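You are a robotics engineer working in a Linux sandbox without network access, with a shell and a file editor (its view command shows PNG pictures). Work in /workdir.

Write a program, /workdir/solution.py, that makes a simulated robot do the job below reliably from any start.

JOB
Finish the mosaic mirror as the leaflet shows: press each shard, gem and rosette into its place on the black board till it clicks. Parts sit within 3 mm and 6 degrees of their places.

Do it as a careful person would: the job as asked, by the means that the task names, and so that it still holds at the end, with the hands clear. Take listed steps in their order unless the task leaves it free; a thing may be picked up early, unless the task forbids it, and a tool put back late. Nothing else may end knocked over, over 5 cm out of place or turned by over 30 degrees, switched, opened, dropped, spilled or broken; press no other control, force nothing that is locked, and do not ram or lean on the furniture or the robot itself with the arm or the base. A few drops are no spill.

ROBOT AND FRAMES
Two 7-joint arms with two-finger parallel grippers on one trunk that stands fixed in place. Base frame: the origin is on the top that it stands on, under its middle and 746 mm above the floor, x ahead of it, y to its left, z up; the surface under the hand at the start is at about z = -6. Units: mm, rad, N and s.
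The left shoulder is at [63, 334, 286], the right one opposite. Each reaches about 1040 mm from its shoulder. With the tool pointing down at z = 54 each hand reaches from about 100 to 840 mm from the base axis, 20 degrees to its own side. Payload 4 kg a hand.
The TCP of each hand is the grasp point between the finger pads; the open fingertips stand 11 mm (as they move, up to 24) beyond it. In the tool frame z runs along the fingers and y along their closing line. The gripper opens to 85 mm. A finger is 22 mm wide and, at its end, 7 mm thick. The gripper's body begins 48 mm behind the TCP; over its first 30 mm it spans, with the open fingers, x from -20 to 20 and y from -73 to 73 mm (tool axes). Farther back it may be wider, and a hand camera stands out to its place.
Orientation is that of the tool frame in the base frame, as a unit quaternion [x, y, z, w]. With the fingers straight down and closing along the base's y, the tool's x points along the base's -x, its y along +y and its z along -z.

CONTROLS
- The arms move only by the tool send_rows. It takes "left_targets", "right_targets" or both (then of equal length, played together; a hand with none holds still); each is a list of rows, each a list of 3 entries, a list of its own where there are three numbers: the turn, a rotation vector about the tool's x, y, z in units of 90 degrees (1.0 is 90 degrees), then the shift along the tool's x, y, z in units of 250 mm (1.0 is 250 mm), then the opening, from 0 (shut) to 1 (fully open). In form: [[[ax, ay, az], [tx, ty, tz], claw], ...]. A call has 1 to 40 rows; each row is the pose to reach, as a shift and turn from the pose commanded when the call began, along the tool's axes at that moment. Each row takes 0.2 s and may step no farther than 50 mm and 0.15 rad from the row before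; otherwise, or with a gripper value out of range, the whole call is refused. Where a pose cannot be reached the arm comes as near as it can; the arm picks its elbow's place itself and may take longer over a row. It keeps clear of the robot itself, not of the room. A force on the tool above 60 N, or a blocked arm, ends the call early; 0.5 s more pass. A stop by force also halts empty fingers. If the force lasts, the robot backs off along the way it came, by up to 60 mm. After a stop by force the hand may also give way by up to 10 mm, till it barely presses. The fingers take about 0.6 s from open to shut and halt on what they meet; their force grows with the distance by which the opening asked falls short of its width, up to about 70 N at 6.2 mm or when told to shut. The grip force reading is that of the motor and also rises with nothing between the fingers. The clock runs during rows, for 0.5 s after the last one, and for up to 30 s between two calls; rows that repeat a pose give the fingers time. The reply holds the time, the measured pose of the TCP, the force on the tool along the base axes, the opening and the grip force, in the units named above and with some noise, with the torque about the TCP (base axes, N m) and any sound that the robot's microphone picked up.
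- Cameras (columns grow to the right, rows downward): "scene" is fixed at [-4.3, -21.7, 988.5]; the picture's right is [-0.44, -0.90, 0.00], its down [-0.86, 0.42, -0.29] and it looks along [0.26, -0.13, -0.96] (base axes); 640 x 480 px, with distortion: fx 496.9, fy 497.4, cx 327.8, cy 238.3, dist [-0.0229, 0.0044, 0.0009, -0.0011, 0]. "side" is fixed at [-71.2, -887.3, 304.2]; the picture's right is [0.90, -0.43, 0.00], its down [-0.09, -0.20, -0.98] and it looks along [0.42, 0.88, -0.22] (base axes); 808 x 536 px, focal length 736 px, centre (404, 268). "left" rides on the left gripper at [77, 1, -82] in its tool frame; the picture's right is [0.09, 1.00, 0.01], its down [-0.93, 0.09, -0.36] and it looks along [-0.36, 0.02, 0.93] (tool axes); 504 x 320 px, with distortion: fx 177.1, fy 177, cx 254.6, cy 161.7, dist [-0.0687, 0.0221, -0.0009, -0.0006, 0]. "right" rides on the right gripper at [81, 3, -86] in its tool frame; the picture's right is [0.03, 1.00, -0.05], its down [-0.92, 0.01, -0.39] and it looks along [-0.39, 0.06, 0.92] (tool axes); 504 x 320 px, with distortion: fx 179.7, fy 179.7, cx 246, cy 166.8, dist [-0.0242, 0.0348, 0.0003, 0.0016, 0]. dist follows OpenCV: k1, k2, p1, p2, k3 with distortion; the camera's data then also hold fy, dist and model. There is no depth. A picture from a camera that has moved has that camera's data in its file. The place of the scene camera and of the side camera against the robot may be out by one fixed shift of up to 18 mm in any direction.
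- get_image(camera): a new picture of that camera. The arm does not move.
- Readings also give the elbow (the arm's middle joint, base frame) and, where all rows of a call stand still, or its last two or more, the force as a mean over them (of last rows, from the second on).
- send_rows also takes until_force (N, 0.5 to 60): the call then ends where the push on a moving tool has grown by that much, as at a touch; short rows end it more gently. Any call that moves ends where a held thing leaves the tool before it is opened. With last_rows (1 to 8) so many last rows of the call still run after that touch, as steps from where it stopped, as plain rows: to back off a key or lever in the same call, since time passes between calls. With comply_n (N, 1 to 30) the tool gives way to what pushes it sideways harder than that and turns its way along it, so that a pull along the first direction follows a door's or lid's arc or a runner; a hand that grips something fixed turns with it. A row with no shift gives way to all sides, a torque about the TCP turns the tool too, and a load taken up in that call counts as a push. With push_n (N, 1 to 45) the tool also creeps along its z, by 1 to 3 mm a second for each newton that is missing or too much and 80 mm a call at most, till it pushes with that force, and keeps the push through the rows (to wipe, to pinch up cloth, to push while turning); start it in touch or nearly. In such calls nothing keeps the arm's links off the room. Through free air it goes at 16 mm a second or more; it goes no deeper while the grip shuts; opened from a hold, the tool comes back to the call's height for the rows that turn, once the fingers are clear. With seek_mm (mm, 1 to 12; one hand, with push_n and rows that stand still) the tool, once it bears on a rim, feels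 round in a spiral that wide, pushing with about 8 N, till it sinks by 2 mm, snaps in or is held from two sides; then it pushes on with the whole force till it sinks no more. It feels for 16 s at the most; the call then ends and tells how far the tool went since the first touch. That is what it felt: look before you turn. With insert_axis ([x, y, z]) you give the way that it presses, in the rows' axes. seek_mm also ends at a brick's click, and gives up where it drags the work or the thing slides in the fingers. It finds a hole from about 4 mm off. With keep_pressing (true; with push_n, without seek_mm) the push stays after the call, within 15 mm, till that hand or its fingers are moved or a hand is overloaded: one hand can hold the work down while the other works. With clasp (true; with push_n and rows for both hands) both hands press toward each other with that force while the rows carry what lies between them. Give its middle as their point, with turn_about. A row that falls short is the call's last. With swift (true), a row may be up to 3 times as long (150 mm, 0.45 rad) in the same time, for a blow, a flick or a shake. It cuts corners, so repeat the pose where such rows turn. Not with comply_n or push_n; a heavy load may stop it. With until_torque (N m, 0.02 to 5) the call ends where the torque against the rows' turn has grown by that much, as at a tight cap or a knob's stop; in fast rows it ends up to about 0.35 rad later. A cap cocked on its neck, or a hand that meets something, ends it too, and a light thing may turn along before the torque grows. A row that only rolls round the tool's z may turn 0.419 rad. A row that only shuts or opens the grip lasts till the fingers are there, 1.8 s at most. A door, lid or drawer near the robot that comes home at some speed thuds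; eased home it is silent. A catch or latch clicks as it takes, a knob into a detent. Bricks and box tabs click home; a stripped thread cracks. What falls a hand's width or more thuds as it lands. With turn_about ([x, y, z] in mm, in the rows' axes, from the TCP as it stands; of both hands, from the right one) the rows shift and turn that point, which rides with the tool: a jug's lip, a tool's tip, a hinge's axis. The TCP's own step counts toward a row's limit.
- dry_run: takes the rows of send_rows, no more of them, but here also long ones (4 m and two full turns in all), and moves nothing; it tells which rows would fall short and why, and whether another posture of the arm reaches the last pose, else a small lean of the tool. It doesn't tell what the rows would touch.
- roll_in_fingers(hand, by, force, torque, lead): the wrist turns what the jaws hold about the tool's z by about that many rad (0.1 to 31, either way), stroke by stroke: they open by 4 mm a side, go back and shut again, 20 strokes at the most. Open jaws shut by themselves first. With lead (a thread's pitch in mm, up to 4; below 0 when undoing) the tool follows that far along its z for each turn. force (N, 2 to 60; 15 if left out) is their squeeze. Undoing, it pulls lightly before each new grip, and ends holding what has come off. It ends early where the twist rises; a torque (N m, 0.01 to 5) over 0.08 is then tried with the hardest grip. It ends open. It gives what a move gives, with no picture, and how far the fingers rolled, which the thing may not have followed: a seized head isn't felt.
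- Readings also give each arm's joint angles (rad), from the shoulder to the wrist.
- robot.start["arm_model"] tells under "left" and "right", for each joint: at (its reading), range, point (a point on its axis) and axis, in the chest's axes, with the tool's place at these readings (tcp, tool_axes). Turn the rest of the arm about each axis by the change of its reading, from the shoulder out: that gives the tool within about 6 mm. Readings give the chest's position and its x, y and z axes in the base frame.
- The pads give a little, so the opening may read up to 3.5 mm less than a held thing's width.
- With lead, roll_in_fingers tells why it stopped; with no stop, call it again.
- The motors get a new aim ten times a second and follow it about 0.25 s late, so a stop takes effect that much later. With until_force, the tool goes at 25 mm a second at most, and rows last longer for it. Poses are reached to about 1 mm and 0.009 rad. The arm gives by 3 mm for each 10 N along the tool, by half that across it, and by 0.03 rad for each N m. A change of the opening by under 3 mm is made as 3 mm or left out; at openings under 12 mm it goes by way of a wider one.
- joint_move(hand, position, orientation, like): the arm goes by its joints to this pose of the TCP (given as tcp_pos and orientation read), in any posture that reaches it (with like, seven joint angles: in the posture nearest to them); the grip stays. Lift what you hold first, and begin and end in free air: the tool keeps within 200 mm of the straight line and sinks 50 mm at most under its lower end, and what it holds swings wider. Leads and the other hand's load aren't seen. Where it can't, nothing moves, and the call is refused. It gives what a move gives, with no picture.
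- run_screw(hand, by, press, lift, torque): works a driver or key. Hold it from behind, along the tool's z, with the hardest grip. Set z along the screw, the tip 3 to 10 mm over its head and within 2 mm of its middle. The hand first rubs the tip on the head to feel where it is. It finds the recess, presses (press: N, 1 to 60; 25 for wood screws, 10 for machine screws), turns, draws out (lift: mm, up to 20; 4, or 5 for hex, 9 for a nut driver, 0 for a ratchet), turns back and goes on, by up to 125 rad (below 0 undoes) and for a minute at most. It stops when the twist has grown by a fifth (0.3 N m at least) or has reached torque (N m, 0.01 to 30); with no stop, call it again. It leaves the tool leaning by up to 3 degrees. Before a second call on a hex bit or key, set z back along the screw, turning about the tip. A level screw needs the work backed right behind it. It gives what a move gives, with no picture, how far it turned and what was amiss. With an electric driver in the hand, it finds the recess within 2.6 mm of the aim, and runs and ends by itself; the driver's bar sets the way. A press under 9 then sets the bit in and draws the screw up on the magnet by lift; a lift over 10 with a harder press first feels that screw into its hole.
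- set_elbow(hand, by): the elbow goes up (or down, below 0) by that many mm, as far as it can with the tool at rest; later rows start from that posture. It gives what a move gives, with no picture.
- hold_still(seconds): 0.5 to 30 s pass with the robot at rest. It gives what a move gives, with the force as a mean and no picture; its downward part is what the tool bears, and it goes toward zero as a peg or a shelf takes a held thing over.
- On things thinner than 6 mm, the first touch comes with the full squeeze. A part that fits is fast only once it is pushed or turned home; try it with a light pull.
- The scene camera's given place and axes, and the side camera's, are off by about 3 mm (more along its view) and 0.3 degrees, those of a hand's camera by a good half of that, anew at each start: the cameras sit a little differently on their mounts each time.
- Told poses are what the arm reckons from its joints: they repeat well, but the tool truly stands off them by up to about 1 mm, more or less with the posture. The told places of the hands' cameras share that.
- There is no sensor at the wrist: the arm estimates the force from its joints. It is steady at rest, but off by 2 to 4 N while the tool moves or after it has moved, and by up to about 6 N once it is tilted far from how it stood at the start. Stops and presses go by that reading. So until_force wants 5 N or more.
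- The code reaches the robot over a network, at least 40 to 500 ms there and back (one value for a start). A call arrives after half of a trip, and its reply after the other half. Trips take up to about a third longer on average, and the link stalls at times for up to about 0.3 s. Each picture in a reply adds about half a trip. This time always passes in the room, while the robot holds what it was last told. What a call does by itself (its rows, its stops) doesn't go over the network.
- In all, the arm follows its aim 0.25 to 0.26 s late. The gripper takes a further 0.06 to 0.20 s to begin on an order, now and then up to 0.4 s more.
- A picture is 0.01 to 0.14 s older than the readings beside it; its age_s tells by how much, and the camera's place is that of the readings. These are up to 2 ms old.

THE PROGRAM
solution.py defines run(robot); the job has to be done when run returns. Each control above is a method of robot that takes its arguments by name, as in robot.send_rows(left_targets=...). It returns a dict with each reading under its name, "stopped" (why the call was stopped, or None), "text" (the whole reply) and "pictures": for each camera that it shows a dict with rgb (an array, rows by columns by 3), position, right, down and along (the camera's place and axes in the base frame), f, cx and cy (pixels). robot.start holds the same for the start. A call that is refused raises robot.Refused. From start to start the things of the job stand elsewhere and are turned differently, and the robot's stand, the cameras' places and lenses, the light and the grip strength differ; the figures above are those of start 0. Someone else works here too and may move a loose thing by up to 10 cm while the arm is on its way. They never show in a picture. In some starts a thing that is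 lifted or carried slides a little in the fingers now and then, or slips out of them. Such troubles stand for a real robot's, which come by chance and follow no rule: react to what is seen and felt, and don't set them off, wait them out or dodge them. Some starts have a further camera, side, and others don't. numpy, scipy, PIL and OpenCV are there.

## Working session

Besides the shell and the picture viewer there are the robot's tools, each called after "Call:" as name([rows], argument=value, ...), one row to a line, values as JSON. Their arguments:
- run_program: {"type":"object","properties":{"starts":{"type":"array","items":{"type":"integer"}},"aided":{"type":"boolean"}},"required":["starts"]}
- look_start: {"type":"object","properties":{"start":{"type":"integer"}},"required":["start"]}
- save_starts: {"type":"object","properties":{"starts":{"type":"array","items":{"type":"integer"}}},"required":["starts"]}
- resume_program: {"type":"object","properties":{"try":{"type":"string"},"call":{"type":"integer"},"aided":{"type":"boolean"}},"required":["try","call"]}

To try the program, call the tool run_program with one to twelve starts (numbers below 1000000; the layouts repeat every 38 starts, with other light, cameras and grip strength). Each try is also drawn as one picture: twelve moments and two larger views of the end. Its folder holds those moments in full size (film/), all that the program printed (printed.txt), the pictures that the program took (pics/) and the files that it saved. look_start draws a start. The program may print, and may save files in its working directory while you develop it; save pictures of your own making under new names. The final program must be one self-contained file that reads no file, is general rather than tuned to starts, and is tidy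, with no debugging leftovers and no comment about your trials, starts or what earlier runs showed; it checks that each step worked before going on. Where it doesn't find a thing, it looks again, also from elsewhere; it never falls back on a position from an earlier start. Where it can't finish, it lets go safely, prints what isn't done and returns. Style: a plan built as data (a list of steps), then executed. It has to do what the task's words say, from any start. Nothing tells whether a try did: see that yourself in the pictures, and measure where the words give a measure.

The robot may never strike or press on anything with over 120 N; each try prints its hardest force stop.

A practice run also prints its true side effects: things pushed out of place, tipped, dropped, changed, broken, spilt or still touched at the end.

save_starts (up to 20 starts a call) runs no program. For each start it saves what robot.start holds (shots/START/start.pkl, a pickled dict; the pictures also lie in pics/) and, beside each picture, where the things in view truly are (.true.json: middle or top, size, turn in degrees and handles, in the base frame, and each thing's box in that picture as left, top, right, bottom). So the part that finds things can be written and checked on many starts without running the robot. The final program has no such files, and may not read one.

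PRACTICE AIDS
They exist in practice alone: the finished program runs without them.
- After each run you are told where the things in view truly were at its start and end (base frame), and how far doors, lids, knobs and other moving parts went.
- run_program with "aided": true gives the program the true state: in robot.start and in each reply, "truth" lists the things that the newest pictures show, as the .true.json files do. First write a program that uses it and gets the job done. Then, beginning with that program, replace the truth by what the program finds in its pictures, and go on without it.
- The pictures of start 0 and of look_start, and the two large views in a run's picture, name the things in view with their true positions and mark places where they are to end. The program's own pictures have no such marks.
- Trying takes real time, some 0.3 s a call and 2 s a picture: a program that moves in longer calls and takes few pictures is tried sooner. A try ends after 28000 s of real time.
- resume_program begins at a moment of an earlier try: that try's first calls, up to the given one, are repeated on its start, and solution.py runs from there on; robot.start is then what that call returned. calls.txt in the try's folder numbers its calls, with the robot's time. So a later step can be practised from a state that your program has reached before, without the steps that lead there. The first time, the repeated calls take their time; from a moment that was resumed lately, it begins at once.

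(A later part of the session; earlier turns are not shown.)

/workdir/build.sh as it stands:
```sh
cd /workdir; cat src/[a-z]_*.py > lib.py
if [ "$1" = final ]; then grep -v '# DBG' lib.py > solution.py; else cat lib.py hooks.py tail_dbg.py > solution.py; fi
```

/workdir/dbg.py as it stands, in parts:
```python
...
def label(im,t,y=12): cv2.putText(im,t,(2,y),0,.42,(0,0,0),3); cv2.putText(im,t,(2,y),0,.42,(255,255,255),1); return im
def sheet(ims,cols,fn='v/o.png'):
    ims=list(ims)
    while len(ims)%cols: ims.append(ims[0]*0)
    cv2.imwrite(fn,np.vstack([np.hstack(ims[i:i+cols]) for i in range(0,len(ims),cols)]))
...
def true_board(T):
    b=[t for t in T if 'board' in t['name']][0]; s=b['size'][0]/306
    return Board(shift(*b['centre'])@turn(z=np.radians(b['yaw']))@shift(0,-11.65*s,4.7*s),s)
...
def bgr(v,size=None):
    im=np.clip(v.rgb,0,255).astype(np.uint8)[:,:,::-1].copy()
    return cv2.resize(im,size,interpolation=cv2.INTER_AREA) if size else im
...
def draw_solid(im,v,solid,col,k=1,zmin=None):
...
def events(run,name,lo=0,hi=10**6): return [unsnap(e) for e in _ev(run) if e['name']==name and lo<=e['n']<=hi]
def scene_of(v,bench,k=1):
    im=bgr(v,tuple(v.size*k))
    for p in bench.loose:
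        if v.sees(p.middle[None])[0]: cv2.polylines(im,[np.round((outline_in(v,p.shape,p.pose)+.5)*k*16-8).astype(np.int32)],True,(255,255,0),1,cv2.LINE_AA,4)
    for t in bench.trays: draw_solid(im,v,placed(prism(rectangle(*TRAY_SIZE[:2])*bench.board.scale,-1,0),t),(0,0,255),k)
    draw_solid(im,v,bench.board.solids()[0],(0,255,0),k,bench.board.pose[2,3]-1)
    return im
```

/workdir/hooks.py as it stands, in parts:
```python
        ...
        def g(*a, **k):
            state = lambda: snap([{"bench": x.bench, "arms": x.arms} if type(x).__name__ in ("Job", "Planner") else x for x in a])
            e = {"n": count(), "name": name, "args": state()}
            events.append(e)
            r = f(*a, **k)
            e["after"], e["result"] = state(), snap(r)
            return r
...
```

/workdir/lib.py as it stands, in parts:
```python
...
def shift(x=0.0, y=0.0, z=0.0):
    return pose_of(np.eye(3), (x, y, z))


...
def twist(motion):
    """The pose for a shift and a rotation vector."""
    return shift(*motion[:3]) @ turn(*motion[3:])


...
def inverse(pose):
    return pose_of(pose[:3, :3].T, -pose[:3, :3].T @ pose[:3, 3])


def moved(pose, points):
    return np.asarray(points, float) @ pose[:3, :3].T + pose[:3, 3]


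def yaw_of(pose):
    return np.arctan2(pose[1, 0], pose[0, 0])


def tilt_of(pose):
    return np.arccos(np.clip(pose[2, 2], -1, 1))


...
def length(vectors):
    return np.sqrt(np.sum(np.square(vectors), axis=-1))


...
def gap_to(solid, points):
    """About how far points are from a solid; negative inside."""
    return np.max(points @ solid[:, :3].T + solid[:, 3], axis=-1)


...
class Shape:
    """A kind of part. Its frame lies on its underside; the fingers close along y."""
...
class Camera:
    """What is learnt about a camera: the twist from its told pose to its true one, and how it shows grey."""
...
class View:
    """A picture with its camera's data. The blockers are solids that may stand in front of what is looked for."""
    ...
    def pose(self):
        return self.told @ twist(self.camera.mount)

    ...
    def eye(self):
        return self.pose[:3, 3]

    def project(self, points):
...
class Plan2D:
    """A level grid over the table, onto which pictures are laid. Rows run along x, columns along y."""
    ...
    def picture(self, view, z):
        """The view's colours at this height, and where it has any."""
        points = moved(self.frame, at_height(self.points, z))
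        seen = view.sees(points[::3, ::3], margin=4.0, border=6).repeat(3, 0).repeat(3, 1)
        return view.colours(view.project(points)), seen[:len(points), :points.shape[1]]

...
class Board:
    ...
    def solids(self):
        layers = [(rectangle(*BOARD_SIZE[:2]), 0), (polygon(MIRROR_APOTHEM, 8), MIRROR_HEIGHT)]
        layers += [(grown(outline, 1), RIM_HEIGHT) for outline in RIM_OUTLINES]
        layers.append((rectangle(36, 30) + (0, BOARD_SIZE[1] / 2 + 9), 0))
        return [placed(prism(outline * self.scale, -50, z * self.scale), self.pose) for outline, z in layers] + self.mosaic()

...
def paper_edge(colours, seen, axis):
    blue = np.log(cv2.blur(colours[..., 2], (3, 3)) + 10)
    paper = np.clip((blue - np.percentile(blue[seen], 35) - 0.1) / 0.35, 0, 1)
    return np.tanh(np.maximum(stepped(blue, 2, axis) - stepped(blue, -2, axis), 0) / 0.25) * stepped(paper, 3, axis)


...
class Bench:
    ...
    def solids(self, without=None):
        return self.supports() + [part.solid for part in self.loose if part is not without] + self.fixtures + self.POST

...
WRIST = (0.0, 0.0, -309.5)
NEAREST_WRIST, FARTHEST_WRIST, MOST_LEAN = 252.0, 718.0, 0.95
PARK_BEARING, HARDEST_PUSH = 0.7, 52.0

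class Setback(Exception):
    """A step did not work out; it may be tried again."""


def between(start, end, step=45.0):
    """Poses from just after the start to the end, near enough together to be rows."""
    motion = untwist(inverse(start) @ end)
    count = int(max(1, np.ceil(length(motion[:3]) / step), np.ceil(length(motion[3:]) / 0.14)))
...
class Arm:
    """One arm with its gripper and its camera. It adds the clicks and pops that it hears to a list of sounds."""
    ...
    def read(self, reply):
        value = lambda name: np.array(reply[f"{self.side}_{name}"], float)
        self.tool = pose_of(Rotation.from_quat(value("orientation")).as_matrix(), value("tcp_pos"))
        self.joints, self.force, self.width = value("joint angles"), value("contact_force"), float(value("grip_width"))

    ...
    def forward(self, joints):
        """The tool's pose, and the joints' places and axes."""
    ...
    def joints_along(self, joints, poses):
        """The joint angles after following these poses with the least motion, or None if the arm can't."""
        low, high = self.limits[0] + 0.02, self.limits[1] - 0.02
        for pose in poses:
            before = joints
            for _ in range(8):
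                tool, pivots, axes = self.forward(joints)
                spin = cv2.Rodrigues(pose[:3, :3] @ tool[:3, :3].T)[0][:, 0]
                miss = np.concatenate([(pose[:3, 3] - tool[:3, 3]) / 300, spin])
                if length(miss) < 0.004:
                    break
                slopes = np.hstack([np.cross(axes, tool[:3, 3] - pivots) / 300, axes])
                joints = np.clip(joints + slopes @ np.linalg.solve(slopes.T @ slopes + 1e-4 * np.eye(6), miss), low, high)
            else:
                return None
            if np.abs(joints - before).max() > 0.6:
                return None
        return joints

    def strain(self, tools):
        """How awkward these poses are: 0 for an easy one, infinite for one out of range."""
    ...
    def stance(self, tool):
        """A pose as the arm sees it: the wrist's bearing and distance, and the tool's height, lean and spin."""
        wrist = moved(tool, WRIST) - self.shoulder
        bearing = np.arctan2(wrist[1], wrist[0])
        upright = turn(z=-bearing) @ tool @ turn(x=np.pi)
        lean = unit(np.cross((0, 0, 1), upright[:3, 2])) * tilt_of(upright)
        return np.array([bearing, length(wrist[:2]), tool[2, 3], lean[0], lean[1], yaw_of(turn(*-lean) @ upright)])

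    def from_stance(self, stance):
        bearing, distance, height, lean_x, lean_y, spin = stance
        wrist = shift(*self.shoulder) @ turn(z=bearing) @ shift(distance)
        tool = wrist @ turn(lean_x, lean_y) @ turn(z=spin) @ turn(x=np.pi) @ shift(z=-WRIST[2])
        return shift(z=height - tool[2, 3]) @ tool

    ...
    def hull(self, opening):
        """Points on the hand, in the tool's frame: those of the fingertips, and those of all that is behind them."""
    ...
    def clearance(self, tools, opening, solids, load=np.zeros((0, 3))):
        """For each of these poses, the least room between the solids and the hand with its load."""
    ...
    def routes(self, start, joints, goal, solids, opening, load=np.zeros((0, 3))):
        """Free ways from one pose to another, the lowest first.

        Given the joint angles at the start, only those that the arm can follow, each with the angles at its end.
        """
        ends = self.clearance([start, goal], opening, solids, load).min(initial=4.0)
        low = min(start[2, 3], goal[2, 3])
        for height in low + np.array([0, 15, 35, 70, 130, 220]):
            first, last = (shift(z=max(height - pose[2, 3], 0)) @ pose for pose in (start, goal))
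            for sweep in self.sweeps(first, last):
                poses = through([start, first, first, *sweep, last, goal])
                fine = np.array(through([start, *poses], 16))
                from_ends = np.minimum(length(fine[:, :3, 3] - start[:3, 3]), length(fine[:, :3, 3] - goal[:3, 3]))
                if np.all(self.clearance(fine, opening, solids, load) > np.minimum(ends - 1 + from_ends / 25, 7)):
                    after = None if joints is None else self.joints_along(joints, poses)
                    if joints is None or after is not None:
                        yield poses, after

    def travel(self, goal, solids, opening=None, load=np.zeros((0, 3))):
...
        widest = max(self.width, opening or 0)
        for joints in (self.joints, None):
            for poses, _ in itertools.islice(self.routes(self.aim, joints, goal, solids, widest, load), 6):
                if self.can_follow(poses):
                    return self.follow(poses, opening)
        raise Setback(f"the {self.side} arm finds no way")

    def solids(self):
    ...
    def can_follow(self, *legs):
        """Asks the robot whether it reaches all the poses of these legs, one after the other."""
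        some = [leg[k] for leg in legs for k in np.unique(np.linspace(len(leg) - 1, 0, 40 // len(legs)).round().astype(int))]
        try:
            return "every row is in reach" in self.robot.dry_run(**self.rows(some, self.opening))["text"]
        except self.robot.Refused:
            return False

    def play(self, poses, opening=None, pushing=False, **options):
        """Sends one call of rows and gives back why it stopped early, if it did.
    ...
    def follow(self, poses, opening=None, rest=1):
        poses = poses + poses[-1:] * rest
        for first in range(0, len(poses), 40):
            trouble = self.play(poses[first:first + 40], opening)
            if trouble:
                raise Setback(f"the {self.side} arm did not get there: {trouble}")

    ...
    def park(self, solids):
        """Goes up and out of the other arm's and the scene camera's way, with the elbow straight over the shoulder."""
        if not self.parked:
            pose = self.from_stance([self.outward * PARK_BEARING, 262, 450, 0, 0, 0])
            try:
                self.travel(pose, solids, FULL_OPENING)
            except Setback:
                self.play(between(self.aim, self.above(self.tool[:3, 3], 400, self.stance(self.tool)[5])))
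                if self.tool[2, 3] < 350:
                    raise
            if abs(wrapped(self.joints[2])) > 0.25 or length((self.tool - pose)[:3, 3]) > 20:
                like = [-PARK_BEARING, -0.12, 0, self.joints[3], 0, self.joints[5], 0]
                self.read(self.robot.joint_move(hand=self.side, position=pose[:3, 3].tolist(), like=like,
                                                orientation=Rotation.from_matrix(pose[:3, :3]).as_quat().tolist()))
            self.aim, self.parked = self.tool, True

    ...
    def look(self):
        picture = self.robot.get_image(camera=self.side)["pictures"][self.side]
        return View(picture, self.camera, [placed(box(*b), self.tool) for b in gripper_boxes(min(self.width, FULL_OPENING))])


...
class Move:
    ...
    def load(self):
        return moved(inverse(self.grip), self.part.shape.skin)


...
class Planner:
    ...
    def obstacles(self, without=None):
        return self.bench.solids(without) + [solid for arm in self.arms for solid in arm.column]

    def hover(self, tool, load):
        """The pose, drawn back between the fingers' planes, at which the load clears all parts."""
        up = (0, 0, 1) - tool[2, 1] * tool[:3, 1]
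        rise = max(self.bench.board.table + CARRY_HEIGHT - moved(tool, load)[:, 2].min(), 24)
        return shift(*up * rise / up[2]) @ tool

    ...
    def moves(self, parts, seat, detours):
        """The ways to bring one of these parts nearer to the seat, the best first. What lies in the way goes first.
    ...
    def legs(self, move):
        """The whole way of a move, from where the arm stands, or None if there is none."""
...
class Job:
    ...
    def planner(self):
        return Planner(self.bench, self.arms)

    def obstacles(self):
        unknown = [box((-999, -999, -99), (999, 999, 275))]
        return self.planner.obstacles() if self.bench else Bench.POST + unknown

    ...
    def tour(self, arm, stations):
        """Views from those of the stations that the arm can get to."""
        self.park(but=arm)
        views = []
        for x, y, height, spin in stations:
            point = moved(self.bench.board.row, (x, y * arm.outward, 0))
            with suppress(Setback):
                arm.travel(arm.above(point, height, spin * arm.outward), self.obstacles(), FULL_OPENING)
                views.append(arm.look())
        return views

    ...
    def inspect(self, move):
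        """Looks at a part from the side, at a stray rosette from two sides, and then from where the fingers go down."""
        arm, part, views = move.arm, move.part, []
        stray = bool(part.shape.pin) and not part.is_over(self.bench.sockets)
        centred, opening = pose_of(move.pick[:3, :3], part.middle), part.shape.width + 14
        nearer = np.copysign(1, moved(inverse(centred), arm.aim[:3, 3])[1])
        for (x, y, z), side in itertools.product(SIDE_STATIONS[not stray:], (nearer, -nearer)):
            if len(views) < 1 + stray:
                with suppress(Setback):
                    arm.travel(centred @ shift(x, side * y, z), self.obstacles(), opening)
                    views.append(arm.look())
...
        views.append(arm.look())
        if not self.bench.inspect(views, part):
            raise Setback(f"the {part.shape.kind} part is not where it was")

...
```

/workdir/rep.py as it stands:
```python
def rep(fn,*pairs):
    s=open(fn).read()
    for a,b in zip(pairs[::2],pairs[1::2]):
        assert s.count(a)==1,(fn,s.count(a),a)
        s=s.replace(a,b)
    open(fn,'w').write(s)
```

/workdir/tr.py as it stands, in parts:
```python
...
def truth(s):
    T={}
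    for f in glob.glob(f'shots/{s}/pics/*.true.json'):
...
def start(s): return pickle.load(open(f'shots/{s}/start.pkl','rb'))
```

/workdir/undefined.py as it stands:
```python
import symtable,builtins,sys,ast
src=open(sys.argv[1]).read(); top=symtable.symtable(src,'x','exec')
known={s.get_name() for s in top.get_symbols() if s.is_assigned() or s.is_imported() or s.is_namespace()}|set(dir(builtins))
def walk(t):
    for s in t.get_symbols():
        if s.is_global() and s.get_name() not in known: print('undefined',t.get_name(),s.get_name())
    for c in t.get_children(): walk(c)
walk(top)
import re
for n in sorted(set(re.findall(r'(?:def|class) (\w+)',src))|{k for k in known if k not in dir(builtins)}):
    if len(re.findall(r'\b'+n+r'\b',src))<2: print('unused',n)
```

View /workdir/v/o.png

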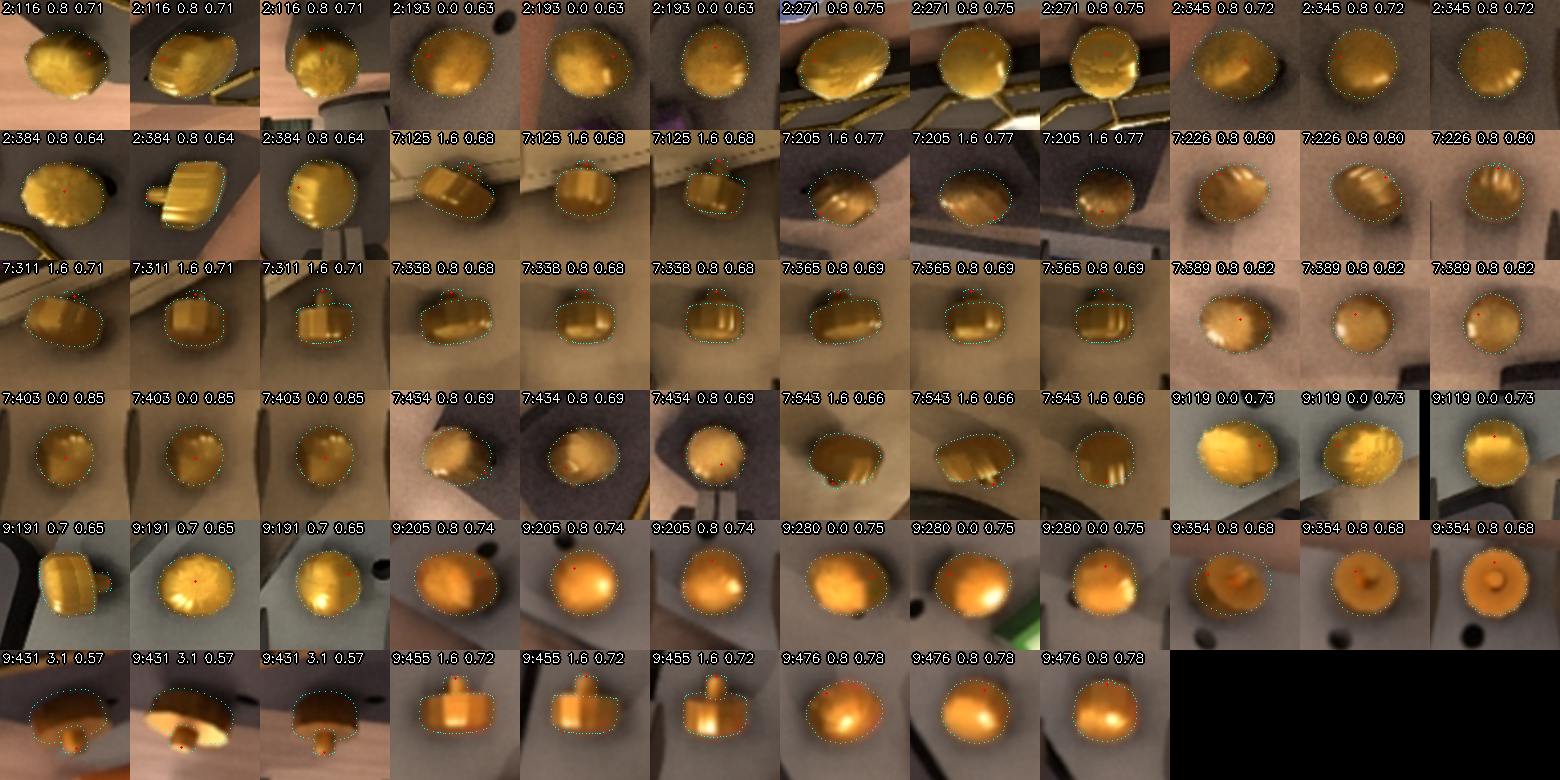

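```bash
cd /workdir && cat > t27.py <<'EOF'
from dbg import *
np.set_printoptions(precision=2)
ims=[]
for r,n in (('016_start2',336),('016_start9',196),('016_start7',394)):
    st,calls=pickle.load(open('runs/'+r+'/calls.pkl','rb'))
    e=events(r,'moves',0,n)[-1]; s=e['args'][0]; b,arms=s['bench'],s['arms']; arm=arms[0]
    prev=[c for c in calls[:n-1] if c[0]=='send_rows'][-1]; arm.read(prev[2]); t0=arm.tool; j0=arm.joints
    rows=calls[n-1][1]['left_targets']; poses=[t0@twist(np.r_[np.array(x[1])*250,np.array(x[0])*np.pi/2]) for x in rows]
    arm.read(calls[n-1][2]); print(r,len(rows),'stance',arm.stance(arm.tool),'goal',poses[-1][:3,3],arm.stance(poses[-1]),'wrist',moved(arm.tool,WRIST),'elbow',calls[n-1][2]['left_elbow'],'F',arm.force,calls[n-1][2]['left_torque'])
    print('  joints',j0,arm.joints,'model',arm.joints_along(j0,poses))
    print('  clear',arm.clearance(arm.tool,arm.width,b.fixtures[-1:]),arm.clearance(arm.tool,arm.width,b.solids()),arm.clearance(poses[-4:],arm.width,b.solids()), b.fixtures[-1][0], list(st['pictures']))
    v=[v for v in events(r,'locate',0,n)[-1]['args'][1] if v.size[0]==640][0]
    if 'side' in st['pictures']: v=View(st['pictures']['side'],Camera(None))
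    im=bgr(v)
    for so in b.fixtures: draw_solid(im,v,so,(0,255,0),1,b.board.table)
    for u in v.project(moved(arm.tool,np.vstack(arm.hull(arm.width)))): cv2.circle(im,tuple(int(a) for a in u),1,(0,0,255),-1)
    P=arm.forward(arm.joints)[1]; cv2.polylines(im,[v.project(np.array([arm.shoulder,P[3],moved(arm.tool,WRIST)])).astype(np.int32)],False,(255,0,255),2)
    ims.append(cv2.resize(im,(720,500)))
sheet(ims,2)
EOF
python t27.py
```

```text
016_start2 31 stance [ -0.64 513.1   89.7   -0.35  -0.73  -0.46] goal [ 582.87 -169.49   37.94] [ -0.62 517.72  37.94  -0.36  -0.72  -0.46] wrist [471.17  23.07 302.62] elbow [383.0, 219.0, 532.1] F [-2.9 -0.4  0.8] [0.21, 0.04, 0.15]
  joints [-0.85 -0.11 -0.13  1.5  -0.01  1.75  0.02] [ 0.35  0.95 -0.49  1.61  0.27 -0.08  0.33] model [ 0.35  1.05 -0.47  1.58  0.31 -0.13  0.31]
  clear [-14.56] [-14.56] [-12.61 -29.04 -45.12 -45.12] [ -0.88  -0.09   0.47 471.04] ['scene', 'right', 'left', 'side']
016_start9 27 stance [ -0.5  450.46  48.9   -0.51  -0.5   -0.78] goal [512.3  -94.41  37.77] [ -0.51 458.33  37.77  -0.52  -0.51  -0.8 ] wrist [454.37 112.72 282.9 ] elbow [408.0, 312.1, 521.0] F [ 0.1 -1.2  2.1] [0.1, 0.1, -0.07]
  joints [-0.86 -0.12 -0.13  1.5  -0.01  1.75  0.02] [ 0.07  0.99 -0.68  1.83  0.14 -0.02  0.78] model [ 0.08  1.03 -0.69  1.8   0.12 -0.04  0.85]
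  clear [-7.21] [-7.21] [-17.4 -17.4 -17.4 -17.4] [ -0.87   0.13   0.47 460.29] ['scene', 'right', 'left', 'side']
016_start7 29 stance [  0.15 236.35  67.2   -0.45   0.55  -2.19] goal [129.28 192.5   24.54] [  0.08 227.92  24.54  -0.51   0.61  -2.44] wrist [293.55 365.6  301.02] elbow [291.0, 678.0, 341.9] F [-2.6  2.  -0.5] [-0.24, -0.21, 0.27]
  joints [-0.74 -0.11 -0.03  1.5  -0.    1.75  0.01] [-0.96  1.45 -1.48  2.52  1.    0.94  0.72] model None
  clear [21.] [17.79] [-2.18 -2.18 -2.18 -2.18] [ -0.86  -0.22   0.47 462.49] ['scene', 'right', 'left', 'side']
```

View /workdir/v/o.png

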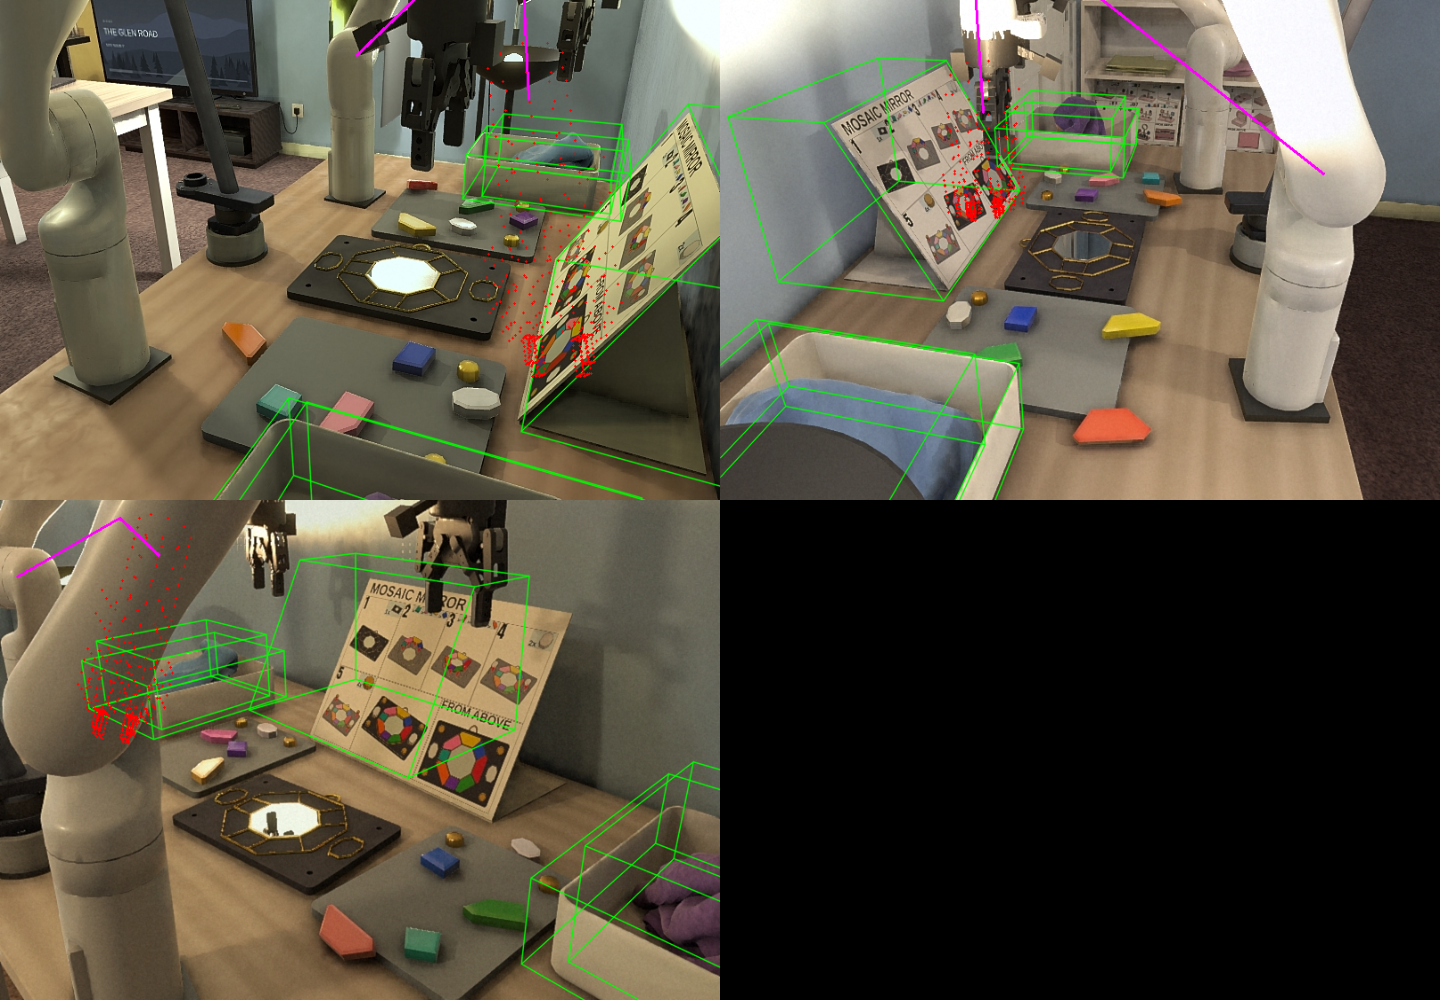

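```bash
cd /workdir && cat > t28.py <<'EOF'
from dbg import *
import sys
np.set_printoptions(precision=0)
def leaf_pose(s):
    x,y=s[4,:2],s[5,:2]; a=-(s[4,3]+300); b=-(s[5,3]+222)
    return np.r_[x*a+y*b,np.degrees(np.arctan2(x[1],x[0]))]
if __name__=='__main__':
  for d in sorted(x for a in sys.argv[1:] for x in glob.glob('runs/'+a+'*')):
    print(d[5:],*[f"{leaf_pose(e['after'][0].fixtures[-1])}{len(e['after'][0].fixtures)//2}{len(e['after'][0].trays)}" for e in events(d[5:],'locate')])
EOF
python t28.py 013 014 015 016; cat t11.py | head -40; cat t9.py | head -30
python - <<'EOF'
import json,glob
from dbg import *
for s in range(38):
    L=B=None
    for f in glob.glob(f'shots/{s}/pics/*.true.json'):
        T=json.load(open(f)); T=T if isinstance(T,list) else T.get('things',T)
        for t in T:
            if 'leaflet' in t['name']: L=t
            if 'board' in t['name']: B=true_board(T)
    if L: print(s,moved(inverse(B.row),L['centre'])[:2].round().tolist(),round(L['yaw']+90-np.degrees(yaw_of(B.row))),L['size'][:2],end='; ')
EOF
```

```text
013_start38 [ 475. -117.    6.]22
013_start43 [493. -37.  -4.]22 [493. -37.  -4.]22 [493. -38.  -4.]22 [494. -41.  -4.]22 [494. -41.  -4.]22
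013_start45 [529. -24.  12.]22 [530. -24.  12.]22 [529. -22.  12.]22 [530. -22.  12.]22
013_start52 [519.  27.   8.]22
014_start0 [ 474. -116.    6.]22 [ 473. -117.    6.]22
014_start2 [535.  26.   5.]22 [535.  26.   5.]22 [535.  24.   5.]22
014_start7 [530. -25.  12.]22 [530. -31.  12.]22
015_start2 [535.  28.   5.]22 [535.  26.   5.]22 [535.  26.   5.]22 [535.  26.   5.]22 [535.  26.   5.]22 [535.  26.   5.]22 [535.  26.   5.]22 [535.  26.   5.]22 [535.  26.   5.]22 [535.  26.   5.]22 [535.  26.   5.]22
015_start7 [530. -27.  11.]22 [530. -27.  12.]22 [529. -29.  12.]22 [529. -31.  12.]22 [531. -28.  12.]22 [529. -29.  12.]22 [529. -29.  12.]22 [529. -29.  12.]22
015_start9 [512. -88.  -9.]22 [512. -89.  -9.]22 [512. -89.  -9.]22 [514. -81.  -9.]22 [514. -80.  -9.]22 [514. -82.  -9.]22
016_start2 [535.  26.   5.]22 [535.  26.   5.]22 [536.  27.   5.]22 [535.  21.   6.]22 [535.  21.   6.]22
016_start7 [528. -21.  12.]22 [529. -30.  12.]22 [528. -20.  12.]22 [503. 155.  14.]22 [507. 140.  14.]22 [506. 140.  14.]22
016_start9 [512. -89.  -9.]22 [513. -87.  -9.]22 [512. -88.  -9.]22 [514. -89.  -9.]22 [514. -89.  -9.]22 [516. -83.  -9.]22
from dbg import *; from tr import *
D={}
for s in range(38):
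    st=start(s); T=truth(s); b=true_board(T)
    class R: start=st
    arms=[Arm(R,h) for h in('left','right')]; bl=arms[0].solids()+arms[1].solids()
    sv=View(st['pictures']['scene'],Camera((12,12,12,.005,.005,.005)),bl)
    if s in(2,5,6,10,11,17,18,37):
        V,b=survey(s); vs=[V[k] for k in(0,1,2,3,7,8,9)]
    else:
        c=Board.search(sv); sv.camera.mount[:3]=sv.told[:3,:3].T@((b.pose-c.pose)[:3,3]*(1,1,0))
        b.fitted([sv],(4,3,2,1.5),leeway=[1e-4]*5,cameras=[sv.camera]); vs=[sv]+[View(st['pictures'][a.side],a.camera,[placed(box(*x),a.tool) for x in gripper_boxes(85)]) for a in arms]
    B=Bench(b); B.survey(vs)
    for t in T:
        k=kind_of(t)
        if k:
            sh=B.shapes[k]; P=true_pose(t,sh)
            P=min((B.settled(sh,P,n) for n in [np.zeros(2),*(5*SPOKES[::4])]),key=lambda Q:abs(np.degrees(tilt_of(Q))-t['tilt'])+abs(Q[2,3]-P[2,3])) if t['tilt']>2 else shift(z=min([b.table,b.table+12.4*b.scale],key=lambda z:abs(z-P[2,3]))-P[2,3])@P
            B.loose.append(Sighting(sh,P,1))
    print(s,len(B.trays),len(B.fixtures),len(B.loose),end=' | '); D[s]=B
pickle.dump(D,open('benches.pkl','wb'))
from dbg import *; from tr import *
ims=[]
for s,k,xy in [(6,'teal',None),(10,'blue',None),(11,'gem',(252,-348)),(18,'yellow',None),(2,'gem','f'),(10,'gem','f')]:
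    V,b=survey(s); vs=[V[k] for k in(0,1,2,3,7,8,9)]
    B=Bench(b); B.survey(vs); B.locate(vs)
    T=[true_pose(t,B.shapes[k]) for t in truth(s) if kind_of(t)==k]
    c=[p for p in B.loose if p.shape.kind==k]
    if xy=='f': p=max(c,key=lambda p:min(length(p.pose[:3,3]-P[:3,3]) for P in T)); print(p.pose[:3,3],p.score,[B.refit(vs,p.shape,P).score for P in T])
    else: p=min(c,key=lambda p:length(p.pose[:2,3]-(xy or 0)))
    P=min(T,key=lambda P:length(p.pose[:3,3]-P[:3,3]))
    vv=sorted(B.views_of(vs,p.shape,p.pose),key=lambda v:length(v.eye-p.pose[:3,3]))[:4]
    f=fit_part(vv,p.shape,P,P,(20,20,.05,1e-4,1e-4,.5))
    for q in (p,f): ims+=[label(crop(v,[q],200),f'{s} {outline_score([v],q.shape,q.pose):.2f}') for v in (vv*4)[:4]]
sheet(ims,8)
0 [328.0, -38.0] -3 [420.0, 193.0]; 3 [297.0, -17.0] 2 [420.0, 193.0]; 4 [304.0, -26.0] 0 [420.0, 193.0]; 5 [293.0, -7.0] 1 [420.0, 193.0]; 10 [355.0, 51.0] 2 [420.0, 193.0]; 13 [292.0, -15.0] 2 [420.0, 193.0]; 15 [296.0, 21.0] -1 [420.0, 193.0]; 16 [297.0, -26.0] -1 [420.0, 193.0]; 18 [303.0, 1.0] 3 [420.0, 193.0]; 20 [284.0, -25.0] 1 [420.0, 193.0]; 21 [294.0, 22.0] -2 [420.0, 193.0]; 22 [291.0, 25.0] -1 [420.0, 193.0]; 23 [287.0, -65.0] -4 [420.0, 193.0]; 25 [334.0, -22.0] -3 [420.0, 193.0]; 26 [289.0, -12.0] -1 [420.0, 193.0]; 27 [285.0, -17.0] -7 [420.0, 193.0]; 31 [287.0, -74.0] -7 [420.0, 193.0]; 33 [290.0, 2.0] 0 [420.0, 193.0]; 34 [285.0, -40.0] 0 [420.0, 193.0]; 37 [286.0, 45.0] 5 [420.0, 193.0]; 
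```

```bash
cd /workdir && cat > t29.py <<'EOF'
from t28 import *
E=events('016_start7','locate'); ims=[]
for e in (E[0],E[3]):
    b,views=e['after']; print(len(views),np.degrees(yaw_of(b.board.row)))
    grid=Plan2D((60,-460),(440,460),2.0,b.board.row)
    P=[grid.picture(v,1.0) for v in views]; count=sum(s for _,s in P)+.3
    m=sum(paper_edge(c,s,0)*s for c,s in P if s.any())/count
    ims+=[(sum(c*s[...,None] for c,s in P)/count[...,None])[:,:,::-1].astype(np.uint8),cv2.cvtColor((m*255).astype(np.uint8),8)]
sheet(ims,2)
EOF
python t29.py
```

```text
9 21.297245500987202
9 21.373085262680426
```

View /workdir/v/o.png

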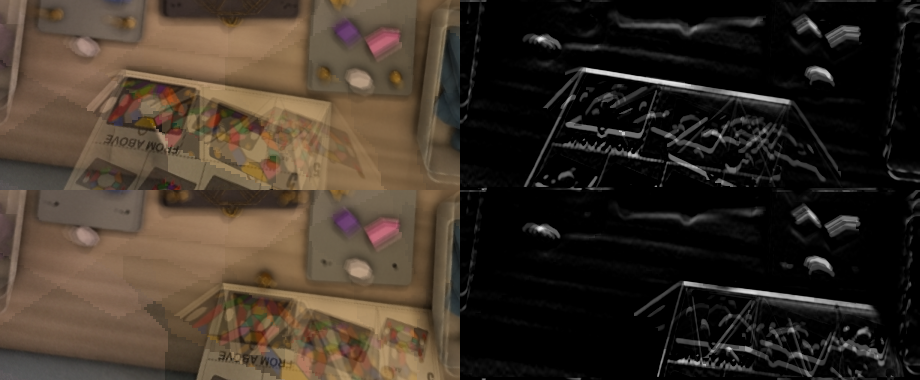

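```bash
cd /workdir && grep -n "def routes" -A32 src/f_arm.py | head -5; python - <<'EOF'
from rep import rep
rep('src/f_arm.py',
'''    """A step did not work out; it may be tried again."""
''','''    """A step did not work out; it may be tried again."""


class NoWay(Setback):
    """An arm has no free way to a pose, and has not moved."""
''',
"""        ends = self.clearance([start, goal], opening, solids, load).min(initial=4.0)
        low = min(start[2, 3], goal[2, 3])
""","""        ends = np.array([start, goal])
        room, low = np.minimum(self.clearance(ends, opening, solids, load), 4.0), ends[:, 2, 3].min()
        if room[1] < 1.0:
            return
""",
"""                from_ends = np.minimum(length(fine[:, :3, 3] - start[:3, 3]), length(fine[:, :3, 3] - goal[:3, 3]))
                if np.all(self.clearance(fine, opening, solids, load) > np.minimum(ends - 1 + from_ends / 25, 7)):
""","""                needed = np.min(room - 1 + (8 - room) * length(fine[:, None, :3, 3] - ends[:, :3, 3]) / 100, 1, initial=7)
                if np.all(self.clearance(fine, opening, solids, load) > needed):
""",
'''        """Goes to a pose by a free way. Near a joint's limit the robot may follow one that the model here does not."""
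        widest = max(self.width, opening or 0)
        for joints in (self.joints, None):
            for poses, _ in itertools.islice(self.routes(self.aim, joints, goal, solids, widest, load), 6):
                if self.can_follow(poses):
                    return self.follow(poses, opening)
        raise Setback(f"the {self.side} arm finds no way")
''','''        widest = max(self.width, opening or 0)
        for poses, _ in itertools.islice(self.routes(self.aim, self.joints, goal, solids, widest, load), 6):
            if self.can_follow(poses):
                return self.follow(poses, opening)
        raise NoWay(f"the {self.side} arm finds no way")
''',
'''        """Free ways from one pose to another, the lowest first.

        Given the joint angles at the start, only those that the arm can follow, each with the angles at its end.
        """
''','''        """Free ways from one pose to another, the lowest first, each with the joint angles at its end."""
''',
"""                    after = None if joints is None else self.joints_along(joints, poses)
                    if joints is None or after is not None:
""","""                    after = self.joints_along(joints, poses)
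                    if after is not None:
""",
'''        """The joint angles after following these poses with the least motion, or None if the arm can't."""
        low, high = self.limits[0] + 0.02, self.limits[1] - 0.02
''','''        """The joint angles after following these poses with the least motion, or None if the arm can't.

        The elbow has to stay over the table's middle or high up, clear of whatever stands around.
        """
        low, high = np.minimum(self.limits[0] + 0.02, joints), np.maximum(self.limits[1] - 0.02, joints)
        sag = max(gap_to(ELBOW_ROOM, self.forward(joints)[1][3]) + 5, 0)
''',
"""            if np.abs(joints - before).max() > 0.6:""","""            if np.abs(joints - before).max() > 0.6 or gap_to(ELBOW_ROOM, pivots[3]) > sag:""",
"""PARK_BEARING, HARDEST""","""ELBOW_ROOM = np.array([(0, 0, -1, 360), (0, 0.8, -0.6, -200), (0, -0.8, -0.6, -200)])
PARK_BEARING, HARDEST""",
"""            except Setback:
                self.play(between""","""            except NoWay:
                self.play(between""")
rep('src/h_job.py',
"""            with suppress(Setback):
                arm.travel(arm.above""","""            with suppress(NoWay):
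                arm.travel(arm.above""",
"""            if len(views) < 1 + stray:
                with suppress(Setback):
                    arm.travel(centred @ shift(x, side * y, z), self.obstacles(), opening)
                    views.append(arm.look())
        arm.travel(self.planner.hover(move.pick, move.load), self.obstacles(), move.opening)
""","""            station = centred @ shift(x, side * y, z)
            if len(views) < 1 + stray and arm.can_pass(station, over, solids, opening):
                with suppress(NoWay):
                    arm.travel(station, solids, opening)
                    views.append(arm.look())
        arm.travel(over, solids, move.opening)
""",
"""        stray = bool(""","""        over, solids = self.planner.hover(move.pick, move.load), self.obstacles()
        stray = bool(""")
rep('src/f_arm.py',"""    def travel(self""",'''    def can_pass(self, station, goal, solids, opening):
        """Whether the arm has room at a station, and gets there and on to the goal."""
        if self.strain(station) == np.inf or self.clearance(station, opening, solids)[0] < 6:
            return False
        return any(any(self.routes(station, joints, goal, solids, opening))
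                   for _, joints in itertools.islice(self.routes(self.aim, self.joints, station, solids, opening), 1))

    def travel(self''')
EOF
sh build.sh; python undefined.py lib.py; cat t12.py; python - <<'EOF'
from dbg import *
for d in sorted(glob.glob('runs/01[23]*')):
    st,calls=pickle.load(open(d+'/calls.pkl','rb'))
    E=np.array([r[h+'_elbow'] for nm,k,r in calls if nm=='send_rows' and not isinstance(r,str) for h in('left','right')])
    print(d,E[:,2].min(),np.abs(E[:,1]).max(),E[:,0].max(),gap_to(ELBOW_ROOM,E).max().round())
EOF
```

```text
156:    def routes(self, start, joints, goal, solids, opening, load=np.zeros((0, 3))):
157-        """Free ways from one pose to another, the lowest first.
158-
159-        Given the joint angles at the start, only those that the arm can follow, each with the angles at its end.
160-        """
from dbg import *; from tr import *
import sys,time
D=pickle.load(open('benches.pkl','rb'))
for s in map(int,sys.argv[1:]):
    st=start(s); B=D[s]; t0=time.time()
    class R: start=st
    arms=[Arm(R,h) for h in('left','right')]
    def park(a): a.aim=a.from_stance([a.outward*.7,262,450,0,0,0]); a.joints=a.joints_along(np.array([-.7,-.12,0,1.51,0,1.75,0]),[a.aim])
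    for a in arms: park(a)
    pl=Planner(B,arms); o=[]
    for k,i in [(k,0) for k in 'teal pink yellow blue red green purple orange gem'.split()]+[('gem',1)]+[('rosette',i) for i in range(4)]:
        sh=B.shapes[k]
        for att in range(4):
            parts=[p for p in B.loose if p.shape is sh]
            if not parts: break
            m=None
            for n,mv in enumerate(pl.moves(parts,B.board.pose@sh.seats[i],att)):
                L=pl.legs(mv)
                if L:
                    L=L[0]+L[1]+between(mv.place,pl.hover(mv.place,mv.load)); q=mv.arm.joints_along(mv.arm.joints,L)
                    if q is not None: m=mv; break
            if m is None: o.append(f'!!NONE {k} {parts[0].middle.round()}'); B.loose.remove(parts[0]); break
            for a in arms:
                if a is not m.arm: park(a)
            m.arm.aim,m.arm.joints=L[-1],q
            lean=np.arccos(-m.grip[2,2])
            if m.action!='fit' or lean>.25 or n>2 or m.opening<sh.width+6: o.append(f'{k}:{m.action}/{m.arm.side[0]} l{lean:.1f} n{n} c{m.cost:.0f}'+(' tight' if 0<m.opening<sh.width+6 else ''))
            if m.action=='fit': B.loose.remove(m.part); B.board.seated.append((sh,sh.seats[i])); break
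            m.part.pose=B.settled(m.part.shape,m.goal,np.zeros(2))
    print(s,f'{time.time()-t0:.0f}s','; '.join(o),flush=True)
runs/012_start11 317.9 570.1 411.9 63.0
runs/012_start3 488.9 588.0 394.9 -90.0
runs/013_start38 411.8 445.9 370.0 -52.0
runs/013_start43 383.0 449.0 417.0 -23.0
runs/013_start45 419.0 598.9 380.1 -59.0
runs/013_start52 429.0 582.2 375.1 -68.0
```

```bash
cd /workdir && sed -i "s/Arm(R,h) /Arm(R,h,[]) /" t11.py t12.py && python - <<'EOF'
from dbg import *
D=pickle.load(open('benches.pkl','rb'))
for B in D.values():
    B.shapes={k:Shape(k,v.scale) for k,v in B.shapes.items()}; B.sockets=[]
    for p in B.loose: p.shape=B.shapes[p.shape.kind]
pickle.dump(D,open('benches.pkl','wb'))
EOF
export OMP_NUM_THREADS=1 OPENBLAS_NUM_THREADS=1; (python t12.py $(seq 0 18) > o1.txt 2>&1 &  python t12.py $(seq 19 37) > o2.txt 2>&1; wait); cat o1.txt o2.txt | cut -c1-260
```

```text
0 3s teal:drag/l l0.6 n0 c8; rosette:fit/r l0.4 n0 c5
1 2s green:fit/l l0.4 n0 c5
2 2s 
3 2s orange:lay/r l0.6 n0 c9
4 2s 
5 4s pink:drag/l l0.0 n0 c6; red:drag/l l0.3 n0 c9; green:drag/l l0.3 n0 c7; gem:fit/l l0.0 n0 c4 tight
6 5s teal:fit/r l0.4 n0 c5; yellow:drag/l l0.0 n0 c6; blue:fit/r l0.4 n0 c6; orange:fit/r l0.6 n0 c9
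7 5s orange:lay/l l0.8 n6 c11; orange:fit/l l0.2 n12 c4; gem:drag/r l0.0 n0 c6
8 3s pink:drag/l l0.0 n0 c7
9 2s 
10 3s blue:fit/l l0.4 n0 c6; green:drag/r l0.0 n0 c6
11 2s 
12 3s green:drag/l l0.0 n0 c6
13 2s 
14 4s pink:drag/r l0.0 n0 c6; red:lay/l l0.9 n2 c15
15 2s 
16 2s teal:fit/r l0.4 n0 c5
17 2s 
18 4s !!NONE red [181. 389.   6.]
19 4s red:drag/r l0.2 n0 c6; green:lay/r l0.0 n0 c6; orange:fit/r l0.6 n0 c9; rosette:fit/r l0.4 n0 c5
20 2s red:fit/r l0.4 n0 c6
21 2s 
22 3s pink:fit/r l0.4 n0 c5; red:drag/r l0.3 n0 c7
23 2s 
24 3s pink:drag/r l0.0 n0 c6
25 3s teal:lay/r l0.0 n0 c6; rosette:fit/l l0.2 n3 c3
26 3s teal:drag/l l0.3 n0 c8; teal:fit/r l0.4 n1 c9
27 2s red:drag/r l0.3 n0 c7
28 3s teal:fit/r l0.4 n0 c6; green:drag/l l0.0 n0 c6
29 3s green:drag/r l0.0 n0 c6
30 2s orange:fit/l l0.4 n0 c5
31 3s red:fit/r l0.4 n0 c6; green:drag/r l0.0 n0 c6
32 2s orange:lay/r l0.6 n0 c9; rosette:fit/r l0.6 n0 c8
33 3s pink:drag/r l0.0 n0 c6; yellow:fit/r l0.0 n0 c5 tight; red:fit/r l0.4 n0 c8; orange:fit/l l0.4 n0 c5
34 3s yellow:drag/r l0.0 n0 c6
35 3s orange:drag/r l0.8 n1 c14; orange:lay/r l0.4 n0 c13
36 2s 
37 4s teal:drag/l l0.0 n0 c6; yellow:fit/r l0.4 n0 c5; red:lay/l l0.8 n0 c12
```

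```bash
cd /workdir && cat > t30.py <<'EOF'
from dbg import *; from tr import *
import sys,lib
np.set_printoptions(precision=1)
D=pickle.load(open('benches.pkl','rb'))
s,k=int(sys.argv[1]),sys.argv[2]
st=start(s); B=D[s]
class R: start=st
arms=[Arm(R,h,[]) for h in('left','right')]
for a in arms: a.aim=a.from_stance([a.outward*.7,262,450,0,0,0]); a.joints=a.joints_along(np.array([-.7,-.12,0,1.51,0,1.75,0]),[a.aim])
pl=Planner(B,arms); sh=B.shapes[k]; parts=[p for p in B.loose if p.shape is sh]
order='teal pink yellow blue red green purple orange gem'.split(); B.loose=[p for p in B.loose if p.shape.kind not in order[:order.index(k)]]
print(parts[0].middle,tilt_of(parts[0].pose),np.degrees(yaw_of(parts[0].pose)))
room=ELBOW_ROOM.copy(); lib.ELBOW_ROOM=room-[0,0,0,1000]
for m in itertools.islice(pl.moves(parts,B.board.pose@sh.seats[0],0),int(sys.argv[3])):
    L=pl.legs(m); o=''
    if L:
        q=m.arm.joints; E=[]
        for P in L[0]+L[1]:
            q=m.arm.joints_along(q,[P])
            if q is None: break
            E.append(m.arm.forward(q)[1][3])
        E=np.array(E); g=gap_to(room,E); o=(q is not None,round(g.max()),E[g.argmax()],int(g.argmax()),len(L[0]))
    print(m.action,m.arm.side,round(m.cost,1),m.arm.stance(m.pick),o)
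v=View(st['pictures']['scene'],Camera(None)); im=scene_of(v,B,2)
for so in B.fixtures: draw_solid(im,v,so,(0,255,0),2,B.board.table)
cv2.imwrite('v/o.png',cv2.resize(im,(900,675)))
EOF
python t30.py 18 red 10; python t30.py 7 orange 8
```

```text
[181.2 388.7   6.1] 0.0 -126.0
drag left 12.9 [  1.1 254.6  39.9  -0.3   0.5  -2.6] 
drag left 13.0 [  1.6 259.6  38.3  -0.4   0.7  -2.6] (True, -12, array([125.5, 649.3, 551.8]), 42, 39)
drag left 13.0 [  1.1 254.6  39.9  -0.3   0.5  -2.6] 
drag left 13.0 [  1.6 259.6  38.3  -0.4   0.7  -2.6] (True, -12, array([113.5, 650.1, 553.5]), 41, 39)
drag left 13.6 [  1.1 254.6  39.9  -0.3   0.5  -2.6] 
drag left 13.7 [  1.6 259.6  38.3  -0.4   0.7  -2.6] (True, -7, array([102.8, 654.3, 550.3]), 42, 39)
[ 270.7 -354.4   10.3] 0.437239909268528 -83.23248409818044
lay right 11.0 [ -1.1 253.4  31.6   0.6   0.5  -0.2] 
lay right 11.0 [ -1.1 253.4  31.6   0.6   0.5  -0.2] 
lay right 11.0 [ -1.1 253.4  31.6   0.6   0.5  -0.2] 
lay right 11.0 [ -1.1 253.4  31.6   0.6   0.5  -0.2] 
lay right 11.0 [ -1.1 253.4  31.6   0.6   0.5  -0.2] 
lay right 11.1 [ -1.1 253.4  31.6   0.6   0.5  -0.2] 
lay left 11.1 [ -1.4 492.6  31.9   0.3  -0.7  -0.2] (True, -140, array([354.4, 119. , 500. ]), 50, 41)
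lay right 11.2 [ -1.1 253.4  31.6   0.6   0.5  -0.2] 
```

```bash
cd /workdir && python t30.py 18 red 0
```

```text
[181.2 388.7   6.1] 0.0 -126.0
```

View /workdir/v/o.png

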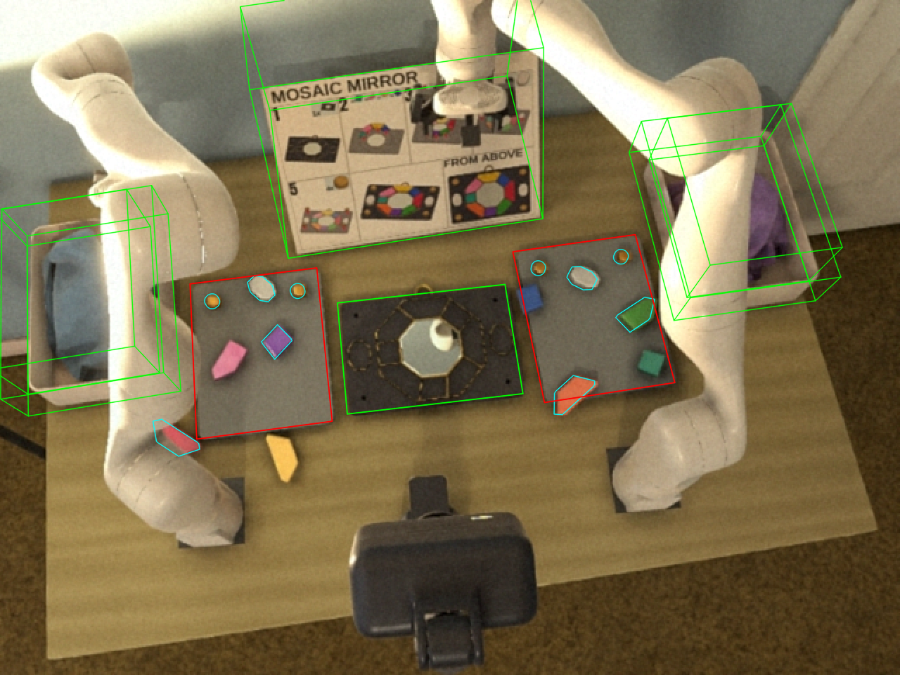

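```bash
cd /workdir && python - <<'EOF'
from dbg import *; from tr import *
ims=[]
for s in range(40):
    st=start(s)
    if 'side' in st['pictures']:
        v=View(st['pictures']['side'],Camera(None)); b=true_board(truth(s))
        ims.append((v.eye[1],label(bgr(v,(400,265)),f"{s} eye {v.eye.round()} row {np.degrees(yaw_of(b.row)):.0f}")))
print(len(ims)); ims=[i for y,i in ims if y<0][:8]+[i for y,i in ims if y>0][:4]; sheet(ims,4)
EOF
```

```text
40
```

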